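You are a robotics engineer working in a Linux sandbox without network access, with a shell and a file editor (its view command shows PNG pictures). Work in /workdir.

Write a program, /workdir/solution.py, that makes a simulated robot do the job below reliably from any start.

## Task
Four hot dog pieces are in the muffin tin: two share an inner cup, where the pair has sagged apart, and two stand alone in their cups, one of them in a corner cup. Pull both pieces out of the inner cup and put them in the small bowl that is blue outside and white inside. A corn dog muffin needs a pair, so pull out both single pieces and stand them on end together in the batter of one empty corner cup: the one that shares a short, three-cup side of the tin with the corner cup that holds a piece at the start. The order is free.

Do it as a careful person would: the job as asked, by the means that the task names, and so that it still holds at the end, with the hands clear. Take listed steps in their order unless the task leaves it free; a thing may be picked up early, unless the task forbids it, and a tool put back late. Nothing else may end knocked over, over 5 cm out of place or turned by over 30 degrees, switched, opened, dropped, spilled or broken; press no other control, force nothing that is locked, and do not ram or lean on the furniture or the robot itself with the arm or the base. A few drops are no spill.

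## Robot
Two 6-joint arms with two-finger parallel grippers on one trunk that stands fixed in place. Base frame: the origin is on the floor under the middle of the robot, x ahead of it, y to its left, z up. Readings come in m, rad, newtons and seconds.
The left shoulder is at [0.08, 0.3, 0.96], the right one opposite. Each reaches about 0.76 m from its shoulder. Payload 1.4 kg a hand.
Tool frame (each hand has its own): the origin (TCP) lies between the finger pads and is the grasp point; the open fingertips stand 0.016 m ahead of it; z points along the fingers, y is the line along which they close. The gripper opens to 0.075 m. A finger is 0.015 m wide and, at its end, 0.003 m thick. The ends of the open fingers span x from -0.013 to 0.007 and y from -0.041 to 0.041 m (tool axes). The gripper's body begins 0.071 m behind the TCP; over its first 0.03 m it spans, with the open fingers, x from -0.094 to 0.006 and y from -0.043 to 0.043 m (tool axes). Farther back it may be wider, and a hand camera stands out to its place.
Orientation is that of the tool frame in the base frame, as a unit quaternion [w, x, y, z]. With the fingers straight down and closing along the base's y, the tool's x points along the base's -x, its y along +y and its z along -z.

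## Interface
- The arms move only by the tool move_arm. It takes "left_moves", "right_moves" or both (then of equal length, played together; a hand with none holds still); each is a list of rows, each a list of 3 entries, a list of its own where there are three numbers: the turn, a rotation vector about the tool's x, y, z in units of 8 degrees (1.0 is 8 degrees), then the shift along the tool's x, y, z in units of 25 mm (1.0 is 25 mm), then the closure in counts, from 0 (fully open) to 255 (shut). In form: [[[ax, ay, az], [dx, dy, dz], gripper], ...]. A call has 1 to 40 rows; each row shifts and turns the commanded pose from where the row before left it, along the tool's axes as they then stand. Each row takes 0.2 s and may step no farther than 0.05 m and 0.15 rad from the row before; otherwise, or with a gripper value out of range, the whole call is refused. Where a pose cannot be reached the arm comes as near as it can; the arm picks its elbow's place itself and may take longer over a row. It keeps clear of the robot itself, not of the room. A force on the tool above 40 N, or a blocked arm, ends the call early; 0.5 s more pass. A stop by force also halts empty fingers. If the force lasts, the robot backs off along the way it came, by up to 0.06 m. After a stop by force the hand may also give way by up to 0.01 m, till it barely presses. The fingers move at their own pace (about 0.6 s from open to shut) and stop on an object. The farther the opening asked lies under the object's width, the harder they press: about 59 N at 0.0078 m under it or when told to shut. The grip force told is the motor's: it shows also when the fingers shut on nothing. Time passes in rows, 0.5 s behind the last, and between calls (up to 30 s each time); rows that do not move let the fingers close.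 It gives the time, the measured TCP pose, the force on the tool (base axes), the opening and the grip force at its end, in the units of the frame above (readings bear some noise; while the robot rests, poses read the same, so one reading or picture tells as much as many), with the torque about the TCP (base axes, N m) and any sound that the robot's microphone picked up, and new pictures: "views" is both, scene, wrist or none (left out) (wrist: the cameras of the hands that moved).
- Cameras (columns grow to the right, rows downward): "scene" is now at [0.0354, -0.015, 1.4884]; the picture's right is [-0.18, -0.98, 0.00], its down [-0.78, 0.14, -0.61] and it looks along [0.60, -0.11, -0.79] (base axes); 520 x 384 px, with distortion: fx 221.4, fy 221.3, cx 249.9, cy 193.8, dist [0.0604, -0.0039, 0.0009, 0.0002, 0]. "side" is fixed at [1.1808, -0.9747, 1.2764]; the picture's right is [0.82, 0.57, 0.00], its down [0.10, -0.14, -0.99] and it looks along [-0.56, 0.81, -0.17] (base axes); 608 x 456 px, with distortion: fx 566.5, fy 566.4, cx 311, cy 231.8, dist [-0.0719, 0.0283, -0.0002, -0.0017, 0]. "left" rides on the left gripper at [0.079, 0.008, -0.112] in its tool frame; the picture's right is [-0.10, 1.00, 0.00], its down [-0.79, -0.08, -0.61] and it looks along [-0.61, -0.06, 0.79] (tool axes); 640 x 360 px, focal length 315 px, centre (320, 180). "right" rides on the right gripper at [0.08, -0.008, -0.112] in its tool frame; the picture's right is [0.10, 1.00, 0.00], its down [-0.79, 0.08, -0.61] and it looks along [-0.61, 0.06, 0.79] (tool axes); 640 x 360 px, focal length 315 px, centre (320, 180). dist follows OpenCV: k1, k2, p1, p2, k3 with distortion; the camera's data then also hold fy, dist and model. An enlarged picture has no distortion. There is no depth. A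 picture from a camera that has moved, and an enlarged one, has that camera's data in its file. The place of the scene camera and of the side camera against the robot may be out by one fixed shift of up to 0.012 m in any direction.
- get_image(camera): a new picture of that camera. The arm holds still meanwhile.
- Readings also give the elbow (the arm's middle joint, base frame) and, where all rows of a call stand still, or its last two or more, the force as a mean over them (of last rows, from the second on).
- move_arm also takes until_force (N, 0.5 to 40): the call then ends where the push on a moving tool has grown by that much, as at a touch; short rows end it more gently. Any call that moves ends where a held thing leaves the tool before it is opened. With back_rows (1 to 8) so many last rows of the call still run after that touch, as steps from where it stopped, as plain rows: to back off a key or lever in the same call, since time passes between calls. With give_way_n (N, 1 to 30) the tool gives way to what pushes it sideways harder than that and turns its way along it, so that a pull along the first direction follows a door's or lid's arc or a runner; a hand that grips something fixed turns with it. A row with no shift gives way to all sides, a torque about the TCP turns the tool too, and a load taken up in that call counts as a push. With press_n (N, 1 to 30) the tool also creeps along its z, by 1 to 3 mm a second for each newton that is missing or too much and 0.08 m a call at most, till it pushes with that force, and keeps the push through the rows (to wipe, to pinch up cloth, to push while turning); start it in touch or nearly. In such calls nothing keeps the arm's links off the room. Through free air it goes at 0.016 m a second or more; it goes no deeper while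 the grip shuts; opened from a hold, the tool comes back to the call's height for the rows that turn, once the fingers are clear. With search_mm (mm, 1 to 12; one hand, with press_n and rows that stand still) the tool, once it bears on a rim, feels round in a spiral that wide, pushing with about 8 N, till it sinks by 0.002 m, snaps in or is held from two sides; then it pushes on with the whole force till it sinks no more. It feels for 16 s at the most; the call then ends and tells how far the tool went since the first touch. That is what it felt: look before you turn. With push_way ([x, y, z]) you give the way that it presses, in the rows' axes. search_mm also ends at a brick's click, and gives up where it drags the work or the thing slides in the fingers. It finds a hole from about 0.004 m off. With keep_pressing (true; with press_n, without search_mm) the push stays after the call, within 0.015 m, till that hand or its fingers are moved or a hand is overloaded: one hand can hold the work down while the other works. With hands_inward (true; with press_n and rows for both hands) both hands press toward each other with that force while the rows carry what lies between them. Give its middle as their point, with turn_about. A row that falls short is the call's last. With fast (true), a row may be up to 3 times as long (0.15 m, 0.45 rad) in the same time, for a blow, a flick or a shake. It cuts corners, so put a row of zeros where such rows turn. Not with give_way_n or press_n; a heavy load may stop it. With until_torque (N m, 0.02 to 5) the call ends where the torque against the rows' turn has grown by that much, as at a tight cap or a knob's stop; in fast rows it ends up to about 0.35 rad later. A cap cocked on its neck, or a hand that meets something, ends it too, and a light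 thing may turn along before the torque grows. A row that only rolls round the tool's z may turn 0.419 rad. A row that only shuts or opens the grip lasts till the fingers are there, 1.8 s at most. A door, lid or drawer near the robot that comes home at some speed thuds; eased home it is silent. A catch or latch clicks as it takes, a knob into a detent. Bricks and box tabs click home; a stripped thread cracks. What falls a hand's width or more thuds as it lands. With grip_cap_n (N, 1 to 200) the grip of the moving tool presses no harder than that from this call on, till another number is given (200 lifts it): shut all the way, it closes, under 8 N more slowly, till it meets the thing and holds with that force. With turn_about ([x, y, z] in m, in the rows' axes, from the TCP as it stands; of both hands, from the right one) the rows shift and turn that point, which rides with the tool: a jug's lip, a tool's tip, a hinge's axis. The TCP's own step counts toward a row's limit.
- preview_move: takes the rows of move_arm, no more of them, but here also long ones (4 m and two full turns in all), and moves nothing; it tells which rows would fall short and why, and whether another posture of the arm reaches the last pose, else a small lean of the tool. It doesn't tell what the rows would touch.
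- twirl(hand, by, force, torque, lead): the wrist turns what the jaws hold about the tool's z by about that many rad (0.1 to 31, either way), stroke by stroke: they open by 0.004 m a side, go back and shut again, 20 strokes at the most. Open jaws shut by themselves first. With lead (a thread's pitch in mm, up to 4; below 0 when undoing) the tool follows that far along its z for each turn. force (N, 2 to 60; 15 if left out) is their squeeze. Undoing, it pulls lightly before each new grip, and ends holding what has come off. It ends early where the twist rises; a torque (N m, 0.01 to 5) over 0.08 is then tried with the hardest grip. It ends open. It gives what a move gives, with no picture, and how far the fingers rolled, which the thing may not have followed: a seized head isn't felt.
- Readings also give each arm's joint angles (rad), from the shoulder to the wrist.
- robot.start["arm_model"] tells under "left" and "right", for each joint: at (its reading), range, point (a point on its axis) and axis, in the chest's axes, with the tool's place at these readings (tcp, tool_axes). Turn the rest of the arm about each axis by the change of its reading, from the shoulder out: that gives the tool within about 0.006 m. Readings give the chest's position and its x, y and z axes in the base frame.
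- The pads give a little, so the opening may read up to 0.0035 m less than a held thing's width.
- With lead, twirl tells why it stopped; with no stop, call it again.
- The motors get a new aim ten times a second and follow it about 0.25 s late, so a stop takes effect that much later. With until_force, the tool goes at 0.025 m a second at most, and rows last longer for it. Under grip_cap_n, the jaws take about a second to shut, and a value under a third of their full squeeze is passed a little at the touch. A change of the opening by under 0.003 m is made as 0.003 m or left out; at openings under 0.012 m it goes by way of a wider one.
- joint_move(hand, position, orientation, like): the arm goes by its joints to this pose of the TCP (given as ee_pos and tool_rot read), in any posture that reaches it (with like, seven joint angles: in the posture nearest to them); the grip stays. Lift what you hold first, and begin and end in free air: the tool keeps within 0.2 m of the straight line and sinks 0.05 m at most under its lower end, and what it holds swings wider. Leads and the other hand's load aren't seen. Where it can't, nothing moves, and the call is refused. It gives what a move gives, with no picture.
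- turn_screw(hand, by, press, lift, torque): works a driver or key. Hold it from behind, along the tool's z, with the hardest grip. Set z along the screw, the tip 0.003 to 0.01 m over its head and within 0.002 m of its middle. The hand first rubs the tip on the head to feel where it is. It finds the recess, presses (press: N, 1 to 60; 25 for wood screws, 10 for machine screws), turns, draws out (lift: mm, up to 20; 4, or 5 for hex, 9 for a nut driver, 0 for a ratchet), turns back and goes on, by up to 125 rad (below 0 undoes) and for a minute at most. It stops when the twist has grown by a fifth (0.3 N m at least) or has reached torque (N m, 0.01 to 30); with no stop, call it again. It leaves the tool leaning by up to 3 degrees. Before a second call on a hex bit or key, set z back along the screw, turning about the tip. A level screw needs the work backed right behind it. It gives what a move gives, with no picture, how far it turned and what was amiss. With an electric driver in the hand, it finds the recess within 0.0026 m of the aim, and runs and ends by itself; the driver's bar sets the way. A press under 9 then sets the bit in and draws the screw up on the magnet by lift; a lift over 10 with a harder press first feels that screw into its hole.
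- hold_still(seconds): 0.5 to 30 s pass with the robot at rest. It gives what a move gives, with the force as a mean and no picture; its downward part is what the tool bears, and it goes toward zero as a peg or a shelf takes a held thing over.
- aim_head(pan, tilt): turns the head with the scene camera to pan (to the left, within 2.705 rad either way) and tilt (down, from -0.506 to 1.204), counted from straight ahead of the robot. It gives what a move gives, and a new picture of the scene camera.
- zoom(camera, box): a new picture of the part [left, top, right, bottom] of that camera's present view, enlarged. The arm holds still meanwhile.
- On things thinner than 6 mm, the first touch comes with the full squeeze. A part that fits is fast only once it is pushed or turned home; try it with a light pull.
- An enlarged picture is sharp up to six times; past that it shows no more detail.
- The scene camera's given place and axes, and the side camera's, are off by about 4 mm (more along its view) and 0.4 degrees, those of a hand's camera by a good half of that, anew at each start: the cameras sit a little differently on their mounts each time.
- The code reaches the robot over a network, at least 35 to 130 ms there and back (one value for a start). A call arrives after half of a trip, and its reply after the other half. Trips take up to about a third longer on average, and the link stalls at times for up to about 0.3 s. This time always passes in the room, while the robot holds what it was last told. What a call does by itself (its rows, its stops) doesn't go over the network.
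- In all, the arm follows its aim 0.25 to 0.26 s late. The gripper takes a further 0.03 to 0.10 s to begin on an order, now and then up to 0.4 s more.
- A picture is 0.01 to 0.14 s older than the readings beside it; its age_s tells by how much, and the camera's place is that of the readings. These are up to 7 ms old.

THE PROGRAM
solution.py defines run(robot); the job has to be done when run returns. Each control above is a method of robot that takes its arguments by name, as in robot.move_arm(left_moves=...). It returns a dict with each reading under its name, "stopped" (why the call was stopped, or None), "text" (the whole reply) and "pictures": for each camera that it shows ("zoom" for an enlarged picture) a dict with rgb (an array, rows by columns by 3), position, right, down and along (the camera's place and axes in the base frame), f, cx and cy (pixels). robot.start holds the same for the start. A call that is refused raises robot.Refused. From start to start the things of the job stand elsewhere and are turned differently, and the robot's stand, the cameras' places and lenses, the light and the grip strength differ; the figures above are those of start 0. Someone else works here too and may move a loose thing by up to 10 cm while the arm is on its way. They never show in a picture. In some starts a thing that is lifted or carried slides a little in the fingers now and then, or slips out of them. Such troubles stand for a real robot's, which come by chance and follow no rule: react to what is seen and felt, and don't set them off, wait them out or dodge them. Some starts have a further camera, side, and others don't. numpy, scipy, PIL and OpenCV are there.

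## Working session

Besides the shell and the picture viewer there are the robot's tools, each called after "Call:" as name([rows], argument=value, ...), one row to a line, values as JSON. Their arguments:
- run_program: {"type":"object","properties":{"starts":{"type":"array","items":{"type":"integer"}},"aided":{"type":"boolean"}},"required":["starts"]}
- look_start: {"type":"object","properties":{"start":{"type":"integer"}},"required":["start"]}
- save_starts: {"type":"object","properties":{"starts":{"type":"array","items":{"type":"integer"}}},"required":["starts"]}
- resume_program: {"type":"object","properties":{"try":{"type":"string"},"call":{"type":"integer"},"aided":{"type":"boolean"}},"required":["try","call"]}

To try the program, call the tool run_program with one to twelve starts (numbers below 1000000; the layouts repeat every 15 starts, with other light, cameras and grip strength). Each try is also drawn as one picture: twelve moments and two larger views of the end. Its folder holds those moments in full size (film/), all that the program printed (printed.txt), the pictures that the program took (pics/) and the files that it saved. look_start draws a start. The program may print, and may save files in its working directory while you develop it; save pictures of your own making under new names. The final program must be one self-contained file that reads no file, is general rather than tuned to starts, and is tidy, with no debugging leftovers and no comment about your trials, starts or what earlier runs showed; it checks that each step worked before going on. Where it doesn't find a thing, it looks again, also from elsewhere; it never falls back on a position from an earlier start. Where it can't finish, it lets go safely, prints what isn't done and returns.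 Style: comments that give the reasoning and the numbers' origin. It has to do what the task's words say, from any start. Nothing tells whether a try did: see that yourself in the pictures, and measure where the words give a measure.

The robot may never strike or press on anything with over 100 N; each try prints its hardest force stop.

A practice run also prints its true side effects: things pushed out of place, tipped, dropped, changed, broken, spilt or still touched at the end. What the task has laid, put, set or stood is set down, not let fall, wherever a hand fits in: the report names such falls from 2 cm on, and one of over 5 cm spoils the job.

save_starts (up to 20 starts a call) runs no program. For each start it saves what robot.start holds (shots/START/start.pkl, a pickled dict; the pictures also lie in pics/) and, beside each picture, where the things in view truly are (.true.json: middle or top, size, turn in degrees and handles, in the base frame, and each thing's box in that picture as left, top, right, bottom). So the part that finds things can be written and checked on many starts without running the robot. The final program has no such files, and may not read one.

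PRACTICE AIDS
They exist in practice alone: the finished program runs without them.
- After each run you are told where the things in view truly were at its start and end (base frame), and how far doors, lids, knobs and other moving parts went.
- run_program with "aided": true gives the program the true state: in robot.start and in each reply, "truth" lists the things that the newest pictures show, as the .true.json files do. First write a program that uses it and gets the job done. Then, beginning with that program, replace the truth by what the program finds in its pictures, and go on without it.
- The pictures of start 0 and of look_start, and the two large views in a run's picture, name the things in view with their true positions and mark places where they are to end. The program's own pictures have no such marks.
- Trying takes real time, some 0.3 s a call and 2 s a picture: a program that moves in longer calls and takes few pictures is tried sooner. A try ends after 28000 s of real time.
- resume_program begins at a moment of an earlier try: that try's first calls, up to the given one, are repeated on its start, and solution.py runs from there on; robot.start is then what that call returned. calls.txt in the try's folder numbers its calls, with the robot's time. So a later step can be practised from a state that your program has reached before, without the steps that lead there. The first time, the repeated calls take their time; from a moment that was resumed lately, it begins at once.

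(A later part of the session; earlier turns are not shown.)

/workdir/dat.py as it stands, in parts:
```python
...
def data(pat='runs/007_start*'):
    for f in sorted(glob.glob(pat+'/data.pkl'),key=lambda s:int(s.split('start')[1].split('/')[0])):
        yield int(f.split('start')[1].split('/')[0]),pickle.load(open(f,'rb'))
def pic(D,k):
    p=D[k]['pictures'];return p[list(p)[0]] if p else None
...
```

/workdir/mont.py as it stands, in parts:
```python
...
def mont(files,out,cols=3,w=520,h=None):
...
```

View /workdir/my/a.png

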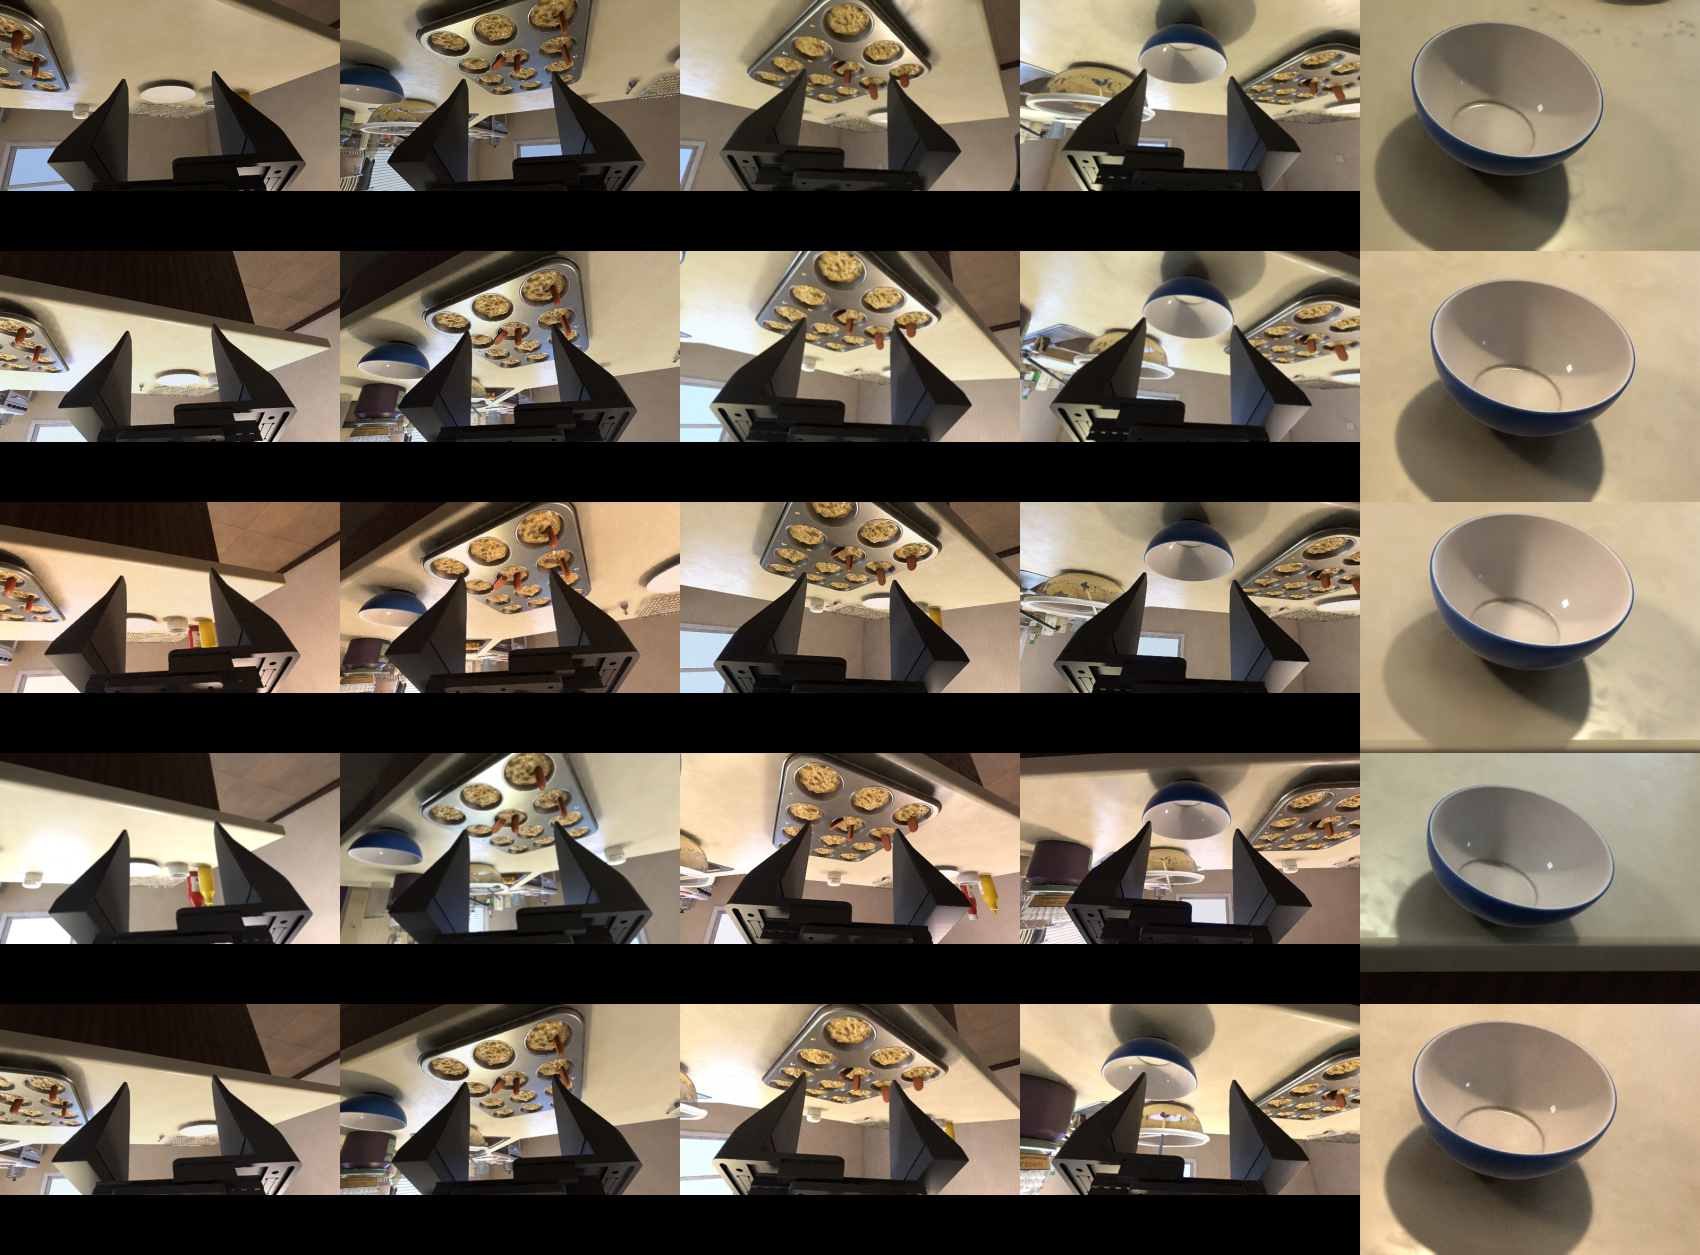

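```bash
cd /workdir && ls && cat src/ctl.py
```

```text
an1.py
an2.py
an3.py
an4.py
an5.py
dat.py
flt.py
kin.py
lib0.py
mont.py
my
pics
runs
shots
solution.py
src
start0
t1.py
t2.py
t3.py
vis.py
import math
import numpy as np
import cv2
from scipy.optimize import least_squares
from scipy.spatial.transform import Rotation

UP = np.array([0.0, 0.0, 1.0])
OPEN = 0.075


def turn(vector):
    return cv2.Rodrigues(np.asarray(vector, float))[0]


def turn_vector(matrix):
    return Rotation.from_matrix(matrix).as_rotvec()


def unit(vector):
    return vector / (np.linalg.norm(vector, axis=-1, keepdims=True) + 1e-12)


def tool_axes(yaw, tilt, roll=0.0):
    down = np.diag([-1.0, 1.0, -1.0])
    return turn([0, 0, yaw]) @ turn([0, -tilt, 0]) @ down @ turn([0, 0, roll])


class Arm:
    JOINTS = [0, 1, 3, 4, 5, 6]

    def __init__(self, start, side):
        model = start["arm_model"][side]
        chest = np.array(start["chest position"])
        self.rest = np.array(model["at"])[self.JOINTS]
        self.points = np.array(model["point"])[self.JOINTS] + chest
        self.axes = unit(np.array(model["axis"])[self.JOINTS])
        self.tcp = np.array(model["tcp"]) + chest
        self.tool = Rotation.from_matrix(np.array(model["tool_axes"]).T).as_matrix()
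        limits = np.array(model["range"])[self.JOINTS]
        self.low, self.high = limits[:, 0] + 0.03, limits[:, 1] - 0.03
        self.low[2] = 0.36

    def chain(self, q):
        R, t, points, axes = np.eye(3), np.zeros(3), [], []
        for point, axis, angle in zip(self.points, self.axes, q - self.rest):
            points.append(R @ point + t)
            axes.append(R @ axis)
            R = R @ turn(axis * angle)
            t = points[-1] - R @ point
        return R @ self.tcp + t, R @ self.tool, np.array(points), np.array(axes)

    def pose(self, q):
        return self.chain(q)[:2]

    def solve(self, p, R, q=None):
        q = np.clip(self.rest if q is None else q, self.low, self.high)
        for _ in range(40):
            here, axes_now, points, axes = self.chain(q)
            error = np.r_[p - here, 0.1 * turn_vector(R @ axes_now.T)]
            J = np.r_[np.cross(axes, here - points).T, 0.1 * axes.T]
            free = np.ones(6)
            for _ in range(2):
                step = np.linalg.solve((J * free).T @ (J * free) + 1e-5 * np.eye(6), (J * free).T @ error)
                stuck = ((q <= self.low) & (step < 0)) | ((q >= self.high) & (step > 0))
                if not stuck.any():
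                    break
                free[stuck] = 0
            size = np.abs(step).max()
            if size < 2e-4:
                break
            q = np.clip(q + step * min(1.0, 0.4 / size), self.low, self.high)
        return q, float(np.linalg.norm(error))


class Hand:
    def __init__(self, robot, side):
        self.robot, self.side, self.arm = robot, side, Arm(robot.start, side)
        self.shift, self.twist = np.zeros(3), np.eye(3)
        self.closure = 0
        self.read(robot.start)
        self.aim = self.arm.pose(self.q)
        self.lag = np.c_[np.zeros(6), [0.003, 0.012, 0.012, 0.008, 0.007, 0.007]]
        self.lag_cov = np.tile(np.diag([0.006 ** 2, 0.003 ** 2]), (6, 1, 1))
        self.way = np.zeros(6)

    def read(self, reply):
        self.reply = reply
        self.q = np.array(reply[self.side + "_joint angles"])[Arm.JOINTS]
        w, x, y, z = reply[self.side + "_tool_rot"]
        self.read_p = np.array(reply[self.side + "_ee_pos"])
        self.read_R = Rotation.from_quat([x, y, z, w]).as_matrix()
        self.width = reply[self.side + "_width"]
        self.force = np.array(reply[self.side + "_contact_force"])

    @property
    def p(self):
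        return self.read_p + self.shift

    @property
    def R(self):
        return self.read_R @ self.twist

    def joints_for(self, p, R, q=None):
        return self.arm.solve(p - self.shift, R @ self.twist.T, self.q if q is None else q)

    def send(self, rows, **options):
        reply = self.robot.move_arm(**{self.side + "_moves": rows}, **options)
        self.read(reply)
        short = any("out of reach" in key for key in reply)
        if reply["stopped"] or short:
            print('STOP', reply['stopped'], [(k, reply[k]) for k in reply if 'out of reach' in k])
            self.aim = self.read_p, self.read_R
            self.way[:] = 0
        return not (reply["stopped"] or short)

    def row_to(self, p, R):
        p0, R0 = self.aim
        spin = turn_vector(R0.T @ R)
        n = int(max(np.linalg.norm(p - p0) / 0.045, np.linalg.norm(spin) / 0.14)) + 1
        rows = [[(np.degrees(spin / n) / 8).tolist(), ((R0 @ turn(spin * i / n)).T @ (p - p0) / n / 0.025).tolist(), self.closure] for i in range(n)]
        self.aim = p, R
        return rows

    def follow(self, path, **options):
        rows, anchor, q0 = [], self.q.copy(), self.q.copy()
        for q in path:
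            moving = np.abs(q - anchor) > 0.0015
            self.way[moving] = np.sign(q - anchor)[moving]
            anchor[moving] = q[moving]
            lead = q + self.lag[:, 0] + self.way * self.lag[:, 1]
            lead = np.clip(lead, self.arm.low - 0.025, self.arm.high + 0.025)
            rows += self.row_to(*self.arm.pose(lead))
        for i in range(0, len(rows), 40):
            if not self.send(rows[i:i + 40], **options):
                return False
        for j in np.nonzero((self.q - q0) * self.way > 0.003)[0]:
            h = np.array([1.0, self.way[j]])
            cov = self.lag_cov[j] + np.diag([0.002 ** 2, 0.0005 ** 2])
            gain = cov @ h / (h @ cov @ h + 0.003 ** 2)
            self.lag[j] += gain * np.clip(lead[j] - self.q[j] - h @ self.lag[j], -0.01, 0.01)
            self.lag_cov[j] = cov - np.outer(gain, h @ cov)
        return True

    def move(self, *poses, step=0.03, **options):
        path, q, p0, R0 = [], self.q, self.p, self.R
        for p, R in poses:
            spin = turn_vector(R0.T @ R)
            n = int(max(np.linalg.norm(p - p0) / step, np.linalg.norm(spin) / min(0.12, 6 * step))) + 1
            for s in np.arange(1, n + 1) / n:
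                q, _ = self.joints_for(p0 + s * (p - p0), R0 @ turn(s * spin), q)
                path.append(q)
            p0, R0 = p, R
        ok = self.follow(path, **options)
        print(' ', self.side, 'move', np.round(p, 4), 'err', ((self.p - p) * 1000).round(1), np.degrees(turn_vector(self.R @ R.T)).round(1), 'qerr', ((self.q - q) * 1000).round().astype(int), 'F', self.force, 'w', self.width)
        return ok

    def settle(self, p, R, within=0.0015, tries=3):
        for _ in range(tries):
            if np.linalg.norm(self.p - p) < within or not self.move((p, R)):
                break
        return np.linalg.norm(self.p - p)

    def jaws(self, width, rows=1, **options):
        self.closure = int(round(255 * (1 - np.clip(width / OPEN, 0, 1))))
        self.send([[[0, 0, 0], [0, 0, 0], self.closure]] * rows, **options)
        print(' ', self.side, 'jaws', width, '->', self.width, self.reply[self.side + '_grasp_force'], self.force, self.reply['t'])
```

```bash
cd /workdir && cat vis.py && cat t1.py && cat dat.py mont.py flt.py
```

```text
import numpy as np, cv2
from scipy.spatial.transform import Rotation as Rot
from scipy.optimize import least_squares
from scipy import ndimage
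CUPS=np.array([[x,y] for x in (-.126,-.042,.042,.126) for y in (-.087,0,.087)])
RIM=0.0345
def rotv(v): return Rot.from_rotvec(v).as_matrix()
class View:
    def __init__(s,pic):
        s.rgb=np.asarray(pic['rgb']);s.p=np.array(pic['position'],float)
        R=np.array([pic['right'],pic['down'],pic['along']],float).T
        u,_,vt=np.linalg.svd(R);s.R=u@vt
        s.f=float(pic['f']);s.c=np.array([pic['cx'],pic['cy']])-0.5
        s.dist=np.array(pic['dist'],float) if pic.get('dist') is not None else None
        s.h,s.w=s.rgb.shape[:2]
        s.free=np.ones((s.h,s.w),np.float32)
    def project(s,P,p=None,R=None):
        d=(np.asarray(P)-(s.p if p is None else p))@(s.R if R is None else R)
        xy=d[...,:2]/np.maximum(d[...,2:],1e-3)
        if s.dist is not None:
            r2=np.minimum((xy**2).sum(-1,keepdims=True),4)
            xy=xy*(1+s.dist[0]*r2+s.dist[1]*r2**2)
        return xy*s.f+s.c
    def rays(s,uv):
        xy=(np.asarray(uv,float)-s.c)/s.f
        if s.dist is not None:
            x0=xy
            for _ in range(6):
                r2=(xy**2).sum(-1,keepdims=True);xy=x0/(1+s.dist[0]*r2+s.dist[1]*r2**2)
        d=np.concatenate([xy,np.ones_like(xy[...,:1])],-1)@s.R.T
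        return d/np.linalg.norm(d,axis=-1,keepdims=True)
def sample(im,uv,fill=0):
    sh=uv.shape[:-1];n=int(np.prod(sh));w=1024
    m=np.zeros((-(-n//w)*w,2),np.float32);m[:n]=np.clip(uv.reshape(-1,2),-1e4,1e4)
    o=cv2.remap(im,m.reshape(-1,w,2),None,cv2.INTER_LINEAR,borderMode=cv2.BORDER_CONSTANT,borderValue=fill)
    return o.reshape((-1,)+im.shape[2:])[:n].reshape(sh+im.shape[2:])
def tensor(v,sig=0.8):
    g=np.log(cv2.GaussianBlur(v.rgb.astype(np.float32),(0,0),sig)+25)
    gx=cv2.Sobel(g,cv2.CV_32F,1,0,scale=1/8);gy=cv2.Sobel(g,cv2.CV_32F,0,1,scale=1/8)
    J=np.stack([(gx*gx).mean(2),(gx*gy).mean(2),(gy*gy).mean(2)],-1)
    return J/(J[...,:1]+J[...,2:]+0.04**2)
def rim_points(tin,n=40):
    a=np.arange(n)*2*np.pi/n
    c,s=np.cos(tin[3]),np.sin(tin[3])
    C=np.c_[CUPS@np.array([[c,s],[-s,c]])+tin[:2],np.full(12,tin[2])]
    out=np.c_[np.cos(a),np.sin(a),0*a]
    return np.repeat(C,n,0),np.tile(out,(12,1))
def normals(v,P,out,p,R):
    t=v.project(P+1e-3*np.cross([0,0,1],out),p,R)-v.project(P,p,R)
    n=np.stack([t[...,1],-t[...,0]],-1);n/=np.linalg.norm(n,axis=-1,keepdims=True)+1e-9
    k=((v.project(P+1e-3*out,p,R)-v.project(P,p,R))*n).sum(-1)
    return n*np.sign(k)[...,None],np.abs(k)
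def across(J,n):
    return J[...,0]*n[...,0]**2+2*J[...,1]*n[...,0]*n[...,1]+J[...,2]*n[...,1]**2
def coarse(v,tin,J,pivot,span=8,step=1.0):
    C,out=rim_points(tin,16)
    P=C+RIM*out;Q=C+(RIM+0.0075)*out
    Jb=cv2.GaussianBlur(J,(0,0),2.0)
    n,_=normals(v,P,out,v.p,v.R)
    g=np.radians(np.arange(-span,span+.01,step))
    W=np.stack(np.meshgrid(g,g,g,indexing='ij'),-1).reshape(-1,3)
    M=Rot.from_rotvec(W).as_matrix()
    def uv(X):
        return v.project(np.einsum('nj,kji->kni',X-pivot,M)+pivot)
    a,b=uv(P),uv(Q)
    w=sample(v.free,a)*sample(v.free,b)
    sc=(w*(across(sample(Jb,a),n)-across(sample(Jb,b),n))).sum(1)
    k=np.argmax(sc)
    return pivot+M[k]@(v.p-pivot),M[k]@v.R,sc[k]
def refine(v,tin,J,p,R,pivot,sp=0.01,sr=0.05,windows=(10,7,5,4,3,2.5,2.5),dbg=None):
    C,out=rim_points(tin)
    P=C+RIM*out
    p0,R0=p,R;x=np.zeros(6)
    def pose(x):
        M=rotv(x[3:]);return pivot+x[:3]+M@(p0-pivot),M@R0
    for win in windows:
        p,R=pose(x)
        uv=v.project(P,p,R);n,k=normals(v,P,out,p,R)
        off=np.linspace(-1,1,21)*win
        sig=np.maximum(0.6*k,0.5)
        def energy(d):
            return across(sample(J,uv[:,None]+d[...,None]*n[:,None]),n[:,None])
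        o=off[None]+0*k[:,None]
        e=(energy(o-sig[:,None])+energy(o)+energy(o+sig[:,None]))/3
        gap=np.maximum(4.5*k,2.5)[:,None]
        e=e-(energy(o+gap)+energy(o+1.4*gap))/2
        e=e*np.exp(-0.5*(off/win)**2)
        j=e.argmax(1);best=e.max(1)
        wt=np.clip(e-0.7*best[:,None],0,None);d=(wt*off).sum(1)/(wt.sum(1)+1e-9)
        d=np.where(np.abs(d-off[j])<win/2,d,off[j])
        vis=(sample(v.free,uv)>0.99)&(sample(v.free,uv+(gap*1.4+win)*n)>.99)
        ok=vis&(best>0.1)
        m=uv+d[:,None]*n
        s=np.sqrt(0.7**2+(0.7*k)**2)
        def res(x):
            r=((v.project(P[ok],*pose(x))-m[ok])*n[ok]).sum(1)/s[ok]
            r=np.sign(r)*np.sqrt(np.log1p((r/ (win/2.5))**2))*(win/2.5)*np.sqrt(best[ok])*0.5
            return np.r_[r,x[:3]/sp,x[3:]/sr]
        sol=least_squares(res,x,x_scale=[1e-3]*3+[1e-2]*3,max_nfev=15);x=sol.x
    p,R=pose(x)
    r=((v.project(P,p,R)-m)*n).sum(1)/s
    good=ok&(np.abs(r)<1.2)
    cov=np.linalg.inv(sol.jac.T@sol.jac)
    if dbg is not None: dbg.update(uv=v.project(P,p,R),m=m,ok=ok,good=good,cov=cov)
    return p,R,good.sum(),vis.sum()
def batter_map(v):
    g=np.log(cv2.GaussianBlur(v.rgb.astype(np.float32),(0,0),1.0)+12)
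    yel=g[...,1]-g[...,2]-0.5*np.clip(g[...,0]-g[...,1]-0.3,0,None)
    return np.clip(yel,0,0.7).astype(np.float32)
def search(v,tin,J,p,R,pivot,sp=0.008,sr=0.05,n=500,seed=0):
    rng=np.random.default_rng(seed)
    C,out=rim_points(tin,12)
    P=C+RIM*out;Q=C+(RIM+0.0075)*out
    I=(C+0.015*out-[0,0,0.005])
    nrm,_=normals(v,P,out,p,R)
    Y=batter_map(v)
    X=np.stack([P,Q,I])-pivot
    sd=np.r_[[sp]*3,[sr]*3];mean=np.zeros(6);cov=np.diag(sd**2)
    for it,(blur,wy) in enumerate([(4,3),(4,3),(3,3),(3,2),(2,2),(2,1),(1.5,1),(1.2,.5),(1,.5),(1,.3)]):
        Jb=cv2.GaussianBlur(J,(0,0),blur);Yb=cv2.GaussianBlur(Y,(0,0),blur)
        x=rng.multivariate_normal(mean,cov,n*(4 if it==0 else 1))
        M=Rot.from_rotvec(x[:,3:]).as_matrix()
        W=(X.reshape(1,-1,3)-x[:,None,:3])@M+pivot
        uv=v.project(W,p,R).reshape(len(x),3,-1,2)
        w=sample(v.free,uv).min(1)
        e=across(sample(Jb,uv[:,:2]),nrm);y=sample(Yb,uv[:,1:])
        sc=(w*(e[:,0]-e[:,1]+wy*0.5*(y[:,1]-y[:,0]))).sum(1)-0.1*((x/sd)**2).sum(1)
        el=x[np.argsort(-sc)[:n//10]]
        mean=el.mean(0);cov=np.cov(el.T)*1.3+np.diag((sd*0.02)**2)
    M=rotv(mean[3:])
    return pivot+mean[:3]+M@(p-pivot),M@R,sc.max()
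def tr(r,n='hot dog piece'):
    for o in r.get('truth',[]):
        if o['name'] in(n,): print('      ',o['centre'],o['size'][2],'yaw',o['yaw'],'tilt',o['tilt'],o['foot_top_z'])
def calib(H,tin):
    r=H.robot.get_image(camera=H.side);v=View(r['pictures'][H.side]);J=tensor(v)
    M0=H.R@H.read_R.T
    p0=H.p+M0@(v.p-H.read_p);R0=M0@v.R
    p1,R1,sc=search(v,tin,J,p0,R0,H.p)
    p2,R2,g,n=refine(v,tin,J,p1,R1,H.p)
    M=R2@v.R.T
    H.shift=p2+M@(H.read_p-v.p)-H.read_p;H.twist=H.read_R.T@M@H.read_R
    print('calib',(H.shift*1000).round(1),np.degrees(turn_vector(H.twist)).round(1),g,n)
    return r
def side(robot,P,half=45):
    v=View(robot.start['pictures']['side']);u=v.project(P)
    r=robot.zoom(camera='side',box=[int(u[0]-half*4/3),int(u[1]-half),int(u[0]+half*4/3),int(u[1]+half)]);return r
G=np.array([-.003,0,.006])
def run(robot):
    T=robot.start['truth'];c=[o for o in T if o['name']=='muffin tin'][0]['centre'];tin=np.array([c[0],c[1],.941,0]);d=np.radians
    H=Hand(robot,'left')
    H.move((np.array([H.p[0]-.02,H.p[1],max(H.p[2],.99)]),H.R),(np.array([.38,.3,1.05]),tool_axes(0,d(25))))
    def pose(x,y,z,t,yaw=None,roll=0):
        g=np.array([tin[0]+x,tin[1]+y,z]);R=tool_axes(np.arctan2(g[1]-.3,g[0]-.06) if yaw is None else yaw,d(t),roll)
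        return g-R@G,R
    H.move(pose(-.16,.05,1.05,35));calib(H,tin)
    for k,(x,y,z,t,gy) in enumerate([(-.117,.100,.957,38,.010),(-.033,.104,.966,40,-.010)]):
        H.jaws(.04)
        H.move(pose(x-.02,y,z+.04,t));calib(H,tin)
        H.move(pose(x,y,z+.02,t),pose(x,y,z,t),step=.01);H.settle(*pose(x,y,z,t));r=calib(H,tin);H.settle(*pose(x,y,z,t));tr(r)
        H.jaws(0,grip_cap_n=5,views='wrist');tr(H.reply)
        H.jaws(0,rows=3)
        side(robot,H.p)
        for dz in (.01,.02,.05):
            H.move(pose(x,y,z+dz,t),step=.005,views='wrist');tr(H.reply)
        side(robot,H.p)
        gx=-.126+gy*.6;gy=-.087+gy*.8
        H.move(pose(gx,gy,z+.05,t));r=calib(H,tin);tr(r)
        H.settle(*pose(gx,gy,z+.05,t))
        for dz in (.02,.01,.001):
            H.move(pose(gx,gy,z+dz,t),step=.005,views='wrist');tr(H.reply)
        side(robot,H.p)
        H.jaws(.016,views='wrist');tr(H.reply)
        H.move(pose(gx,gy,z+.04,t),step=.005,views='wrist');tr(H.reply)
        robot.hold_still(seconds=10)
        tr(side(robot,H.p))
    for k,(x,y,z,t) in enumerate([(-.036,.010,.961,42),(-.047,-.028,.956,45)]):
        H.jaws(.035 if k==0 else .06)
        H.move(pose(x-.02,y,z+.04,t));calib(H,tin)
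        H.move(pose(x,y,z+.02,t),pose(x,y,z,t),step=.01);H.settle(*pose(x,y,z,t));r=calib(H,tin);H.settle(*pose(x,y,z,t));tr(r)
        H.jaws(0,grip_cap_n=5,views='wrist');tr(H.reply)
        H.jaws(0,rows=3)
        side(robot,H.p)
        H.move(pose(x,y,z+.07,t),step=.005,views='wrist');tr(H.reply)
        b=np.array([o for o in T if o['name']=='cereal bowl'][0]['centre'])-tin[:3]
        H.move(pose(b[0],b[1],1.04,58),views='both');tr(H.reply)
        H.move(pose(b[0],b[1],.965,55),step=.01,views='both');tr(H.reply)
        side(robot,H.p)
        H.jaws(.03,views='both');tr(H.reply)
        H.move(pose(b[0],b[1],1.04,58),views='both');tr(H.reply)
import pickle,glob,numpy as np
def data(pat='runs/007_start*'):
    for f in sorted(glob.glob(pat+'/data.pkl'),key=lambda s:int(s.split('start')[1].split('/')[0])):
        yield int(f.split('start')[1].split('/')[0]),pickle.load(open(f,'rb'))
def pic(D,k):
    p=D[k]['pictures'];return p[list(p)[0]] if p else None
def things(D,n): return [o for o in D['start']['truth'] if o['name']==n]
import sys,cv2,numpy as np
def mont(files,out,cols=3,w=520,h=None):
    ims=[]
    for f in files:
        im=cv2.imread(f) if isinstance(f,str) else f
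        im=cv2.resize(im,(w,int(im.shape[0]*w/im.shape[1])),interpolation=cv2.INTER_AREA if im.shape[1]>w else cv2.INTER_CUBIC)
        if isinstance(f,str): cv2.putText(im,f.split('/')[-1][:-4],(3,14),0,0.5,(0,255,0),1)
        ims.append(im)
    rows=[]
    for i in range(0,len(ims),cols):
        r=ims[i:i+cols];H=max(x.shape[0] for x in r)
        r=[np.pad(x,((0,H-x.shape[0]),(0,0),(0,0))) for x in r]+[np.zeros((H,w,3),np.uint8)]*(cols-len(r))
        rows.append(np.hstack(r))
    cv2.imwrite(out,np.vstack(rows))
if __name__=='__main__':
    mont(sys.argv[4:],sys.argv[1],int(sys.argv[2]),int(sys.argv[3]))
import sys,re
prev=set();cur=[]
for l in open(sys.argv[1]):
    if l.startswith('       ['):
        if l not in prev: print(l.rstrip().replace('       ','     >'))
        cur.append(l)
    else:
        if cur: prev=set(cur);cur=[]
        l=re.sub(r'qerr \[[^]]*\]','',l.rstrip());print(re.sub(r' +',' ',l))
```

View /workdir/start0/pics/000_scene.png

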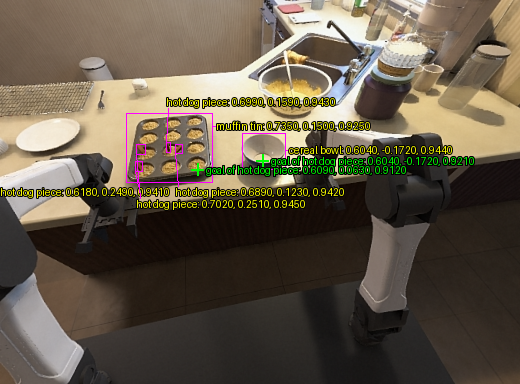

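```bash
cd /workdir && cat solution.py | tail -60; ls runs; ls runs/007_start0; ls runs/007_start0/pics; ls my
```

```text
    good=ok&(np.abs(r)<1.2)
    cov=np.linalg.inv(sol.jac.T@sol.jac)
    if dbg is not None: dbg.update(uv=v.project(P,p,R),m=m,ok=ok,good=good,cov=cov)
    return p,R,good.sum(),vis.sum()
def batter_map(v):
    g=np.log(cv2.GaussianBlur(v.rgb.astype(np.float32),(0,0),1.0)+12)
    yel=g[...,1]-g[...,2]-0.5*np.clip(g[...,0]-g[...,1]-0.3,0,None)
    return np.clip(yel,0,0.7).astype(np.float32)
def search(v,tin,J,p,R,pivot,sp=0.008,sr=0.05,n=500,seed=0):
    rng=np.random.default_rng(seed)
    C,out=rim_points(tin,12)
    P=C+RIM*out;Q=C+(RIM+0.0075)*out
    I=(C+0.015*out-[0,0,0.005])
    nrm,_=normals(v,P,out,p,R)
    Y=batter_map(v)
    X=np.stack([P,Q,I])-pivot
    sd=np.r_[[sp]*3,[sr]*3];mean=np.zeros(6);cov=np.diag(sd**2)
    for it,(blur,wy) in enumerate([(4,3),(4,3),(3,3),(3,2),(2,2),(2,1),(1.5,1),(1.2,.5),(1,.5),(1,.3)]):
        Jb=cv2.GaussianBlur(J,(0,0),blur);Yb=cv2.GaussianBlur(Y,(0,0),blur)
        x=rng.multivariate_normal(mean,cov,n*(4 if it==0 else 1))
        M=Rot.from_rotvec(x[:,3:]).as_matrix()
        W=(X.reshape(1,-1,3)-x[:,None,:3])@M+pivot
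        uv=v.project(W,p,R).reshape(len(x),3,-1,2)
        w=sample(v.free,uv).min(1)
        e=across(sample(Jb,uv[:,:2]),nrm);y=sample(Yb,uv[:,1:])
        sc=(w*(e[:,0]-e[:,1]+wy*0.5*(y[:,1]-y[:,0]))).sum(1)-0.1*((x/sd)**2).sum(1)
        el=x[np.argsort(-sc)[:n//10]]
        mean=el.mean(0);cov=np.cov(el.T)*1.3+np.diag((sd*0.02)**2)
    M=rotv(mean[3:])
    return pivot+mean[:3]+M@(p-pivot),M@R,sc.max()
import pickle
def run(robot):
    T=robot.start['truth'];c=[o for o in T if o['name']=='muffin tin'][0]['centre'];tin=np.array([c[0],c[1],.941,0]);d=np.radians
    b=np.array([o for o in T if o['name']=='cereal bowl'][0]['centre'])
    D={'start':robot.start};Hs={}
    for h,s in (('left',1),('right',-1)):
        H=Hs[h]=Hand(robot,h)
        yaw=s*d(25)
        H.move((np.array([H.p[0]-.02,H.p[1],max(H.p[2],.99)]),H.R),(np.array([.06+.28*np.cos(yaw),s*.3+.28*np.sin(yaw),1.06]),tool_axes(yaw,d(30))),views='wrist')
        D['park_'+h]=H.reply
    r=D['wide']=robot.aim_head(pan=0,tilt=.8);v=View(r['pictures']['scene'])
    def zoom(P):
        u=v.project(P);a=u.min(0);e=u.max(0)
        return robot.zoom(camera='scene',box=[int(a[0]),int(a[1]),int(e[0]+1),int(e[1]+1)])
    D['tin']=zoom(np.array([[tin[0]+x,tin[1]+y,z] for x in(-.19,.19) for y in (-.16,.16) for z in (.93,.98)]))
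    D['bowl']=zoom(np.array([[b[0]+x,b[1]+y,z] for x in(-.1,.1) for y in (-.1,.1) for z in (.91,.98)]))
    for h,s in (('left',1),('right',-1)):
        H=Hs[h];home=H.p,H.R
        yaw=np.arctan2(tin[1]-s*.3,tin[0]-.04-.06);f=np.array([np.cos(yaw),np.sin(yaw),0])
        p=np.array([tin[0]-.04,tin[1],1.06])-f*.17
        for t in range(30,60,2):
            if H.joints_for(p,tool_axes(yaw,d(t)))[1]<.001:break
        H.move((p,tool_axes(yaw,d(t))),views='wrist');D['look_'+h]=H.reply
        yaw=np.arctan2(b[1]-s*.3,b[0]-.06);f=np.array([np.cos(yaw),np.sin(yaw),0])
        p=np.array([b[0],b[1],1.06])-f*.13
        for t in range(35,70,2):
            if H.joints_for(p,tool_axes(yaw,d(t)))[1]<.001:break
        H.move((p,tool_axes(yaw,d(t))),views='wrist');D['bowl_'+h]=H.reply
        H.move(home)
    pickle.dump(D,open('data.pkl','wb'))
002_start0
003_start0
004_start3
005_start3
006_start3
007_start0
007_start1
007_start10
007_start11
007_start12
007_start2
007_start4
007_start5
007_start6
007_start7
007_start8
007_start9
calls.txt
data.pkl
film
film.png
pics
printed.txt
solution.py
000_left.json
000_left.png
000_right.json
000_right.png
000_scene.json
000_scene.png
000_side.json
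000_side.png
001_left.json
001_left.png
002_right.json
002_right.png
004_scene.json
004_scene.png
005_zoom.json
005_zoom.png
006_zoom.json
006_zoom.png
007_left.json
007_left.png
008_left.json
008_left.png
011_right.json
011_right.png
013_right.json
013_right.png
a.png
b.png
```

```bash
cd /workdir && python3 mont.py my/z.png 4 400 $(for s in 0 1 2 4 5 6 7 8 9 10 11 12; do echo runs/007_start$s/pics/005_zoom.png; done) && python3 mont.py my/w.png 4 400 $(for s in 0 1 2 4 5 6 7 8 9 10 11 12; do echo runs/007_start$s/pics/004_scene.png; done) && python3 mont.py my/l.png 3 533 $(for s in 0 1 2 4 5 6 7 8 9 10 11 12; do echo runs/007_start$s/pics/007_left.png; done); python3 -c "
import cv2;print(cv2.imread('runs/007_start0/pics/005_zoom.png').shape)"; cat runs/007_start0/pics/005_zoom.json; cat runs/007_start0/calls.txt | cut -c1-200
```

```text
(385, 520, 3)
{"position": [0.0439, 0.0001, 1.4984], "right": [0.0005, -1.0, 0.0], "down": [-0.717, -0.0004, -0.6971], "along": [0.6971, 0.0004, -0.717], "f": 1155.4, "cx": 501.8, "cy": 326.4, "age_s": 0.12}1 2.6 s move_arm
2 5.1 s move_arm
3 6.3 s aim_head
4 6.4 s zoom
5 6.4 s zoom
6 9.2 s move_arm
7 11.8 s move_arm
8 16.2 s move_arm
9 20.4 s move_arm
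10 22.7 s move_arm
11 25.3 s move_arm[ WARN:0@0.014] global loadsave.cpp:275 findDecoder imread_('runs/007_start1/pics/004_scene.png'): can't open/read file: check file path/integrity
Traceback (most recent call last):
  File "/workdir/mont.py", line 16, in <module>
    mont(sys.argv[4:],sys.argv[1],int(sys.argv[2]),int(sys.argv[3]))
    ~~~~^^^^^^^^^^^^^^^^^^^^^^^^^^^^^^^^^^^^^^^^^^^^^^^^^^^^^^^^^^^^
  File "/workdir/mont.py", line 6, in mont
    im=cv2.resize(im,(w,int(im.shape[0]*w/im.shape[1])),interpolation=cv2.INTER_AREA if im.shape[1]>w else cv2.INTER_CUBIC)
                            ^^^^^^^^
AttributeError: 'NoneType' object has no attribute 'shape'
```

View /workdir/my/z.png

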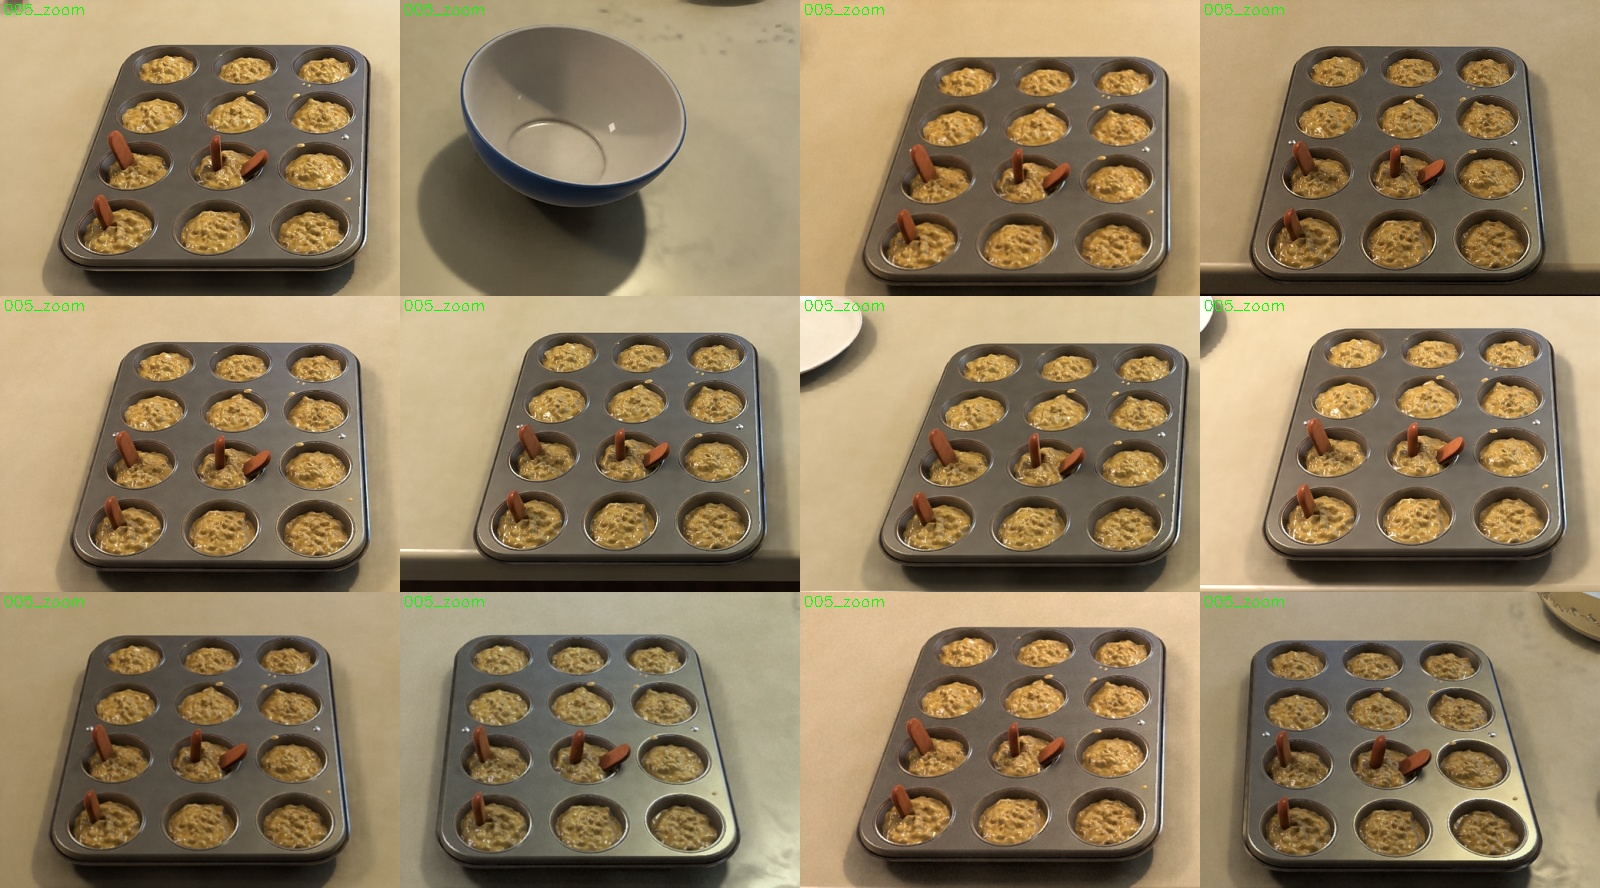

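View /workdir/my/w.png

```text
The path /workdir/my/w.png does not exist. Please provide a valid path.
```

View /workdir/my/l.png

```text
The path /workdir/my/l.png does not exist. Please provide a valid path.
```

```bash
cd /workdir && cat > m1.py <<'E'
from dat import *; from mont import mont; import sys
k=sys.argv[1]
mont([pic(D,k)['rgb'][...,::-1].copy() for s,D in data()],'my/%s.png'%k,int(sys.argv[2]),int(sys.argv[3]))
E
python3 m1.py wide 4 400; python3 m1.py look_left 3 533; python3 m1.py look_right 3 533
```

```text
(no output)
```

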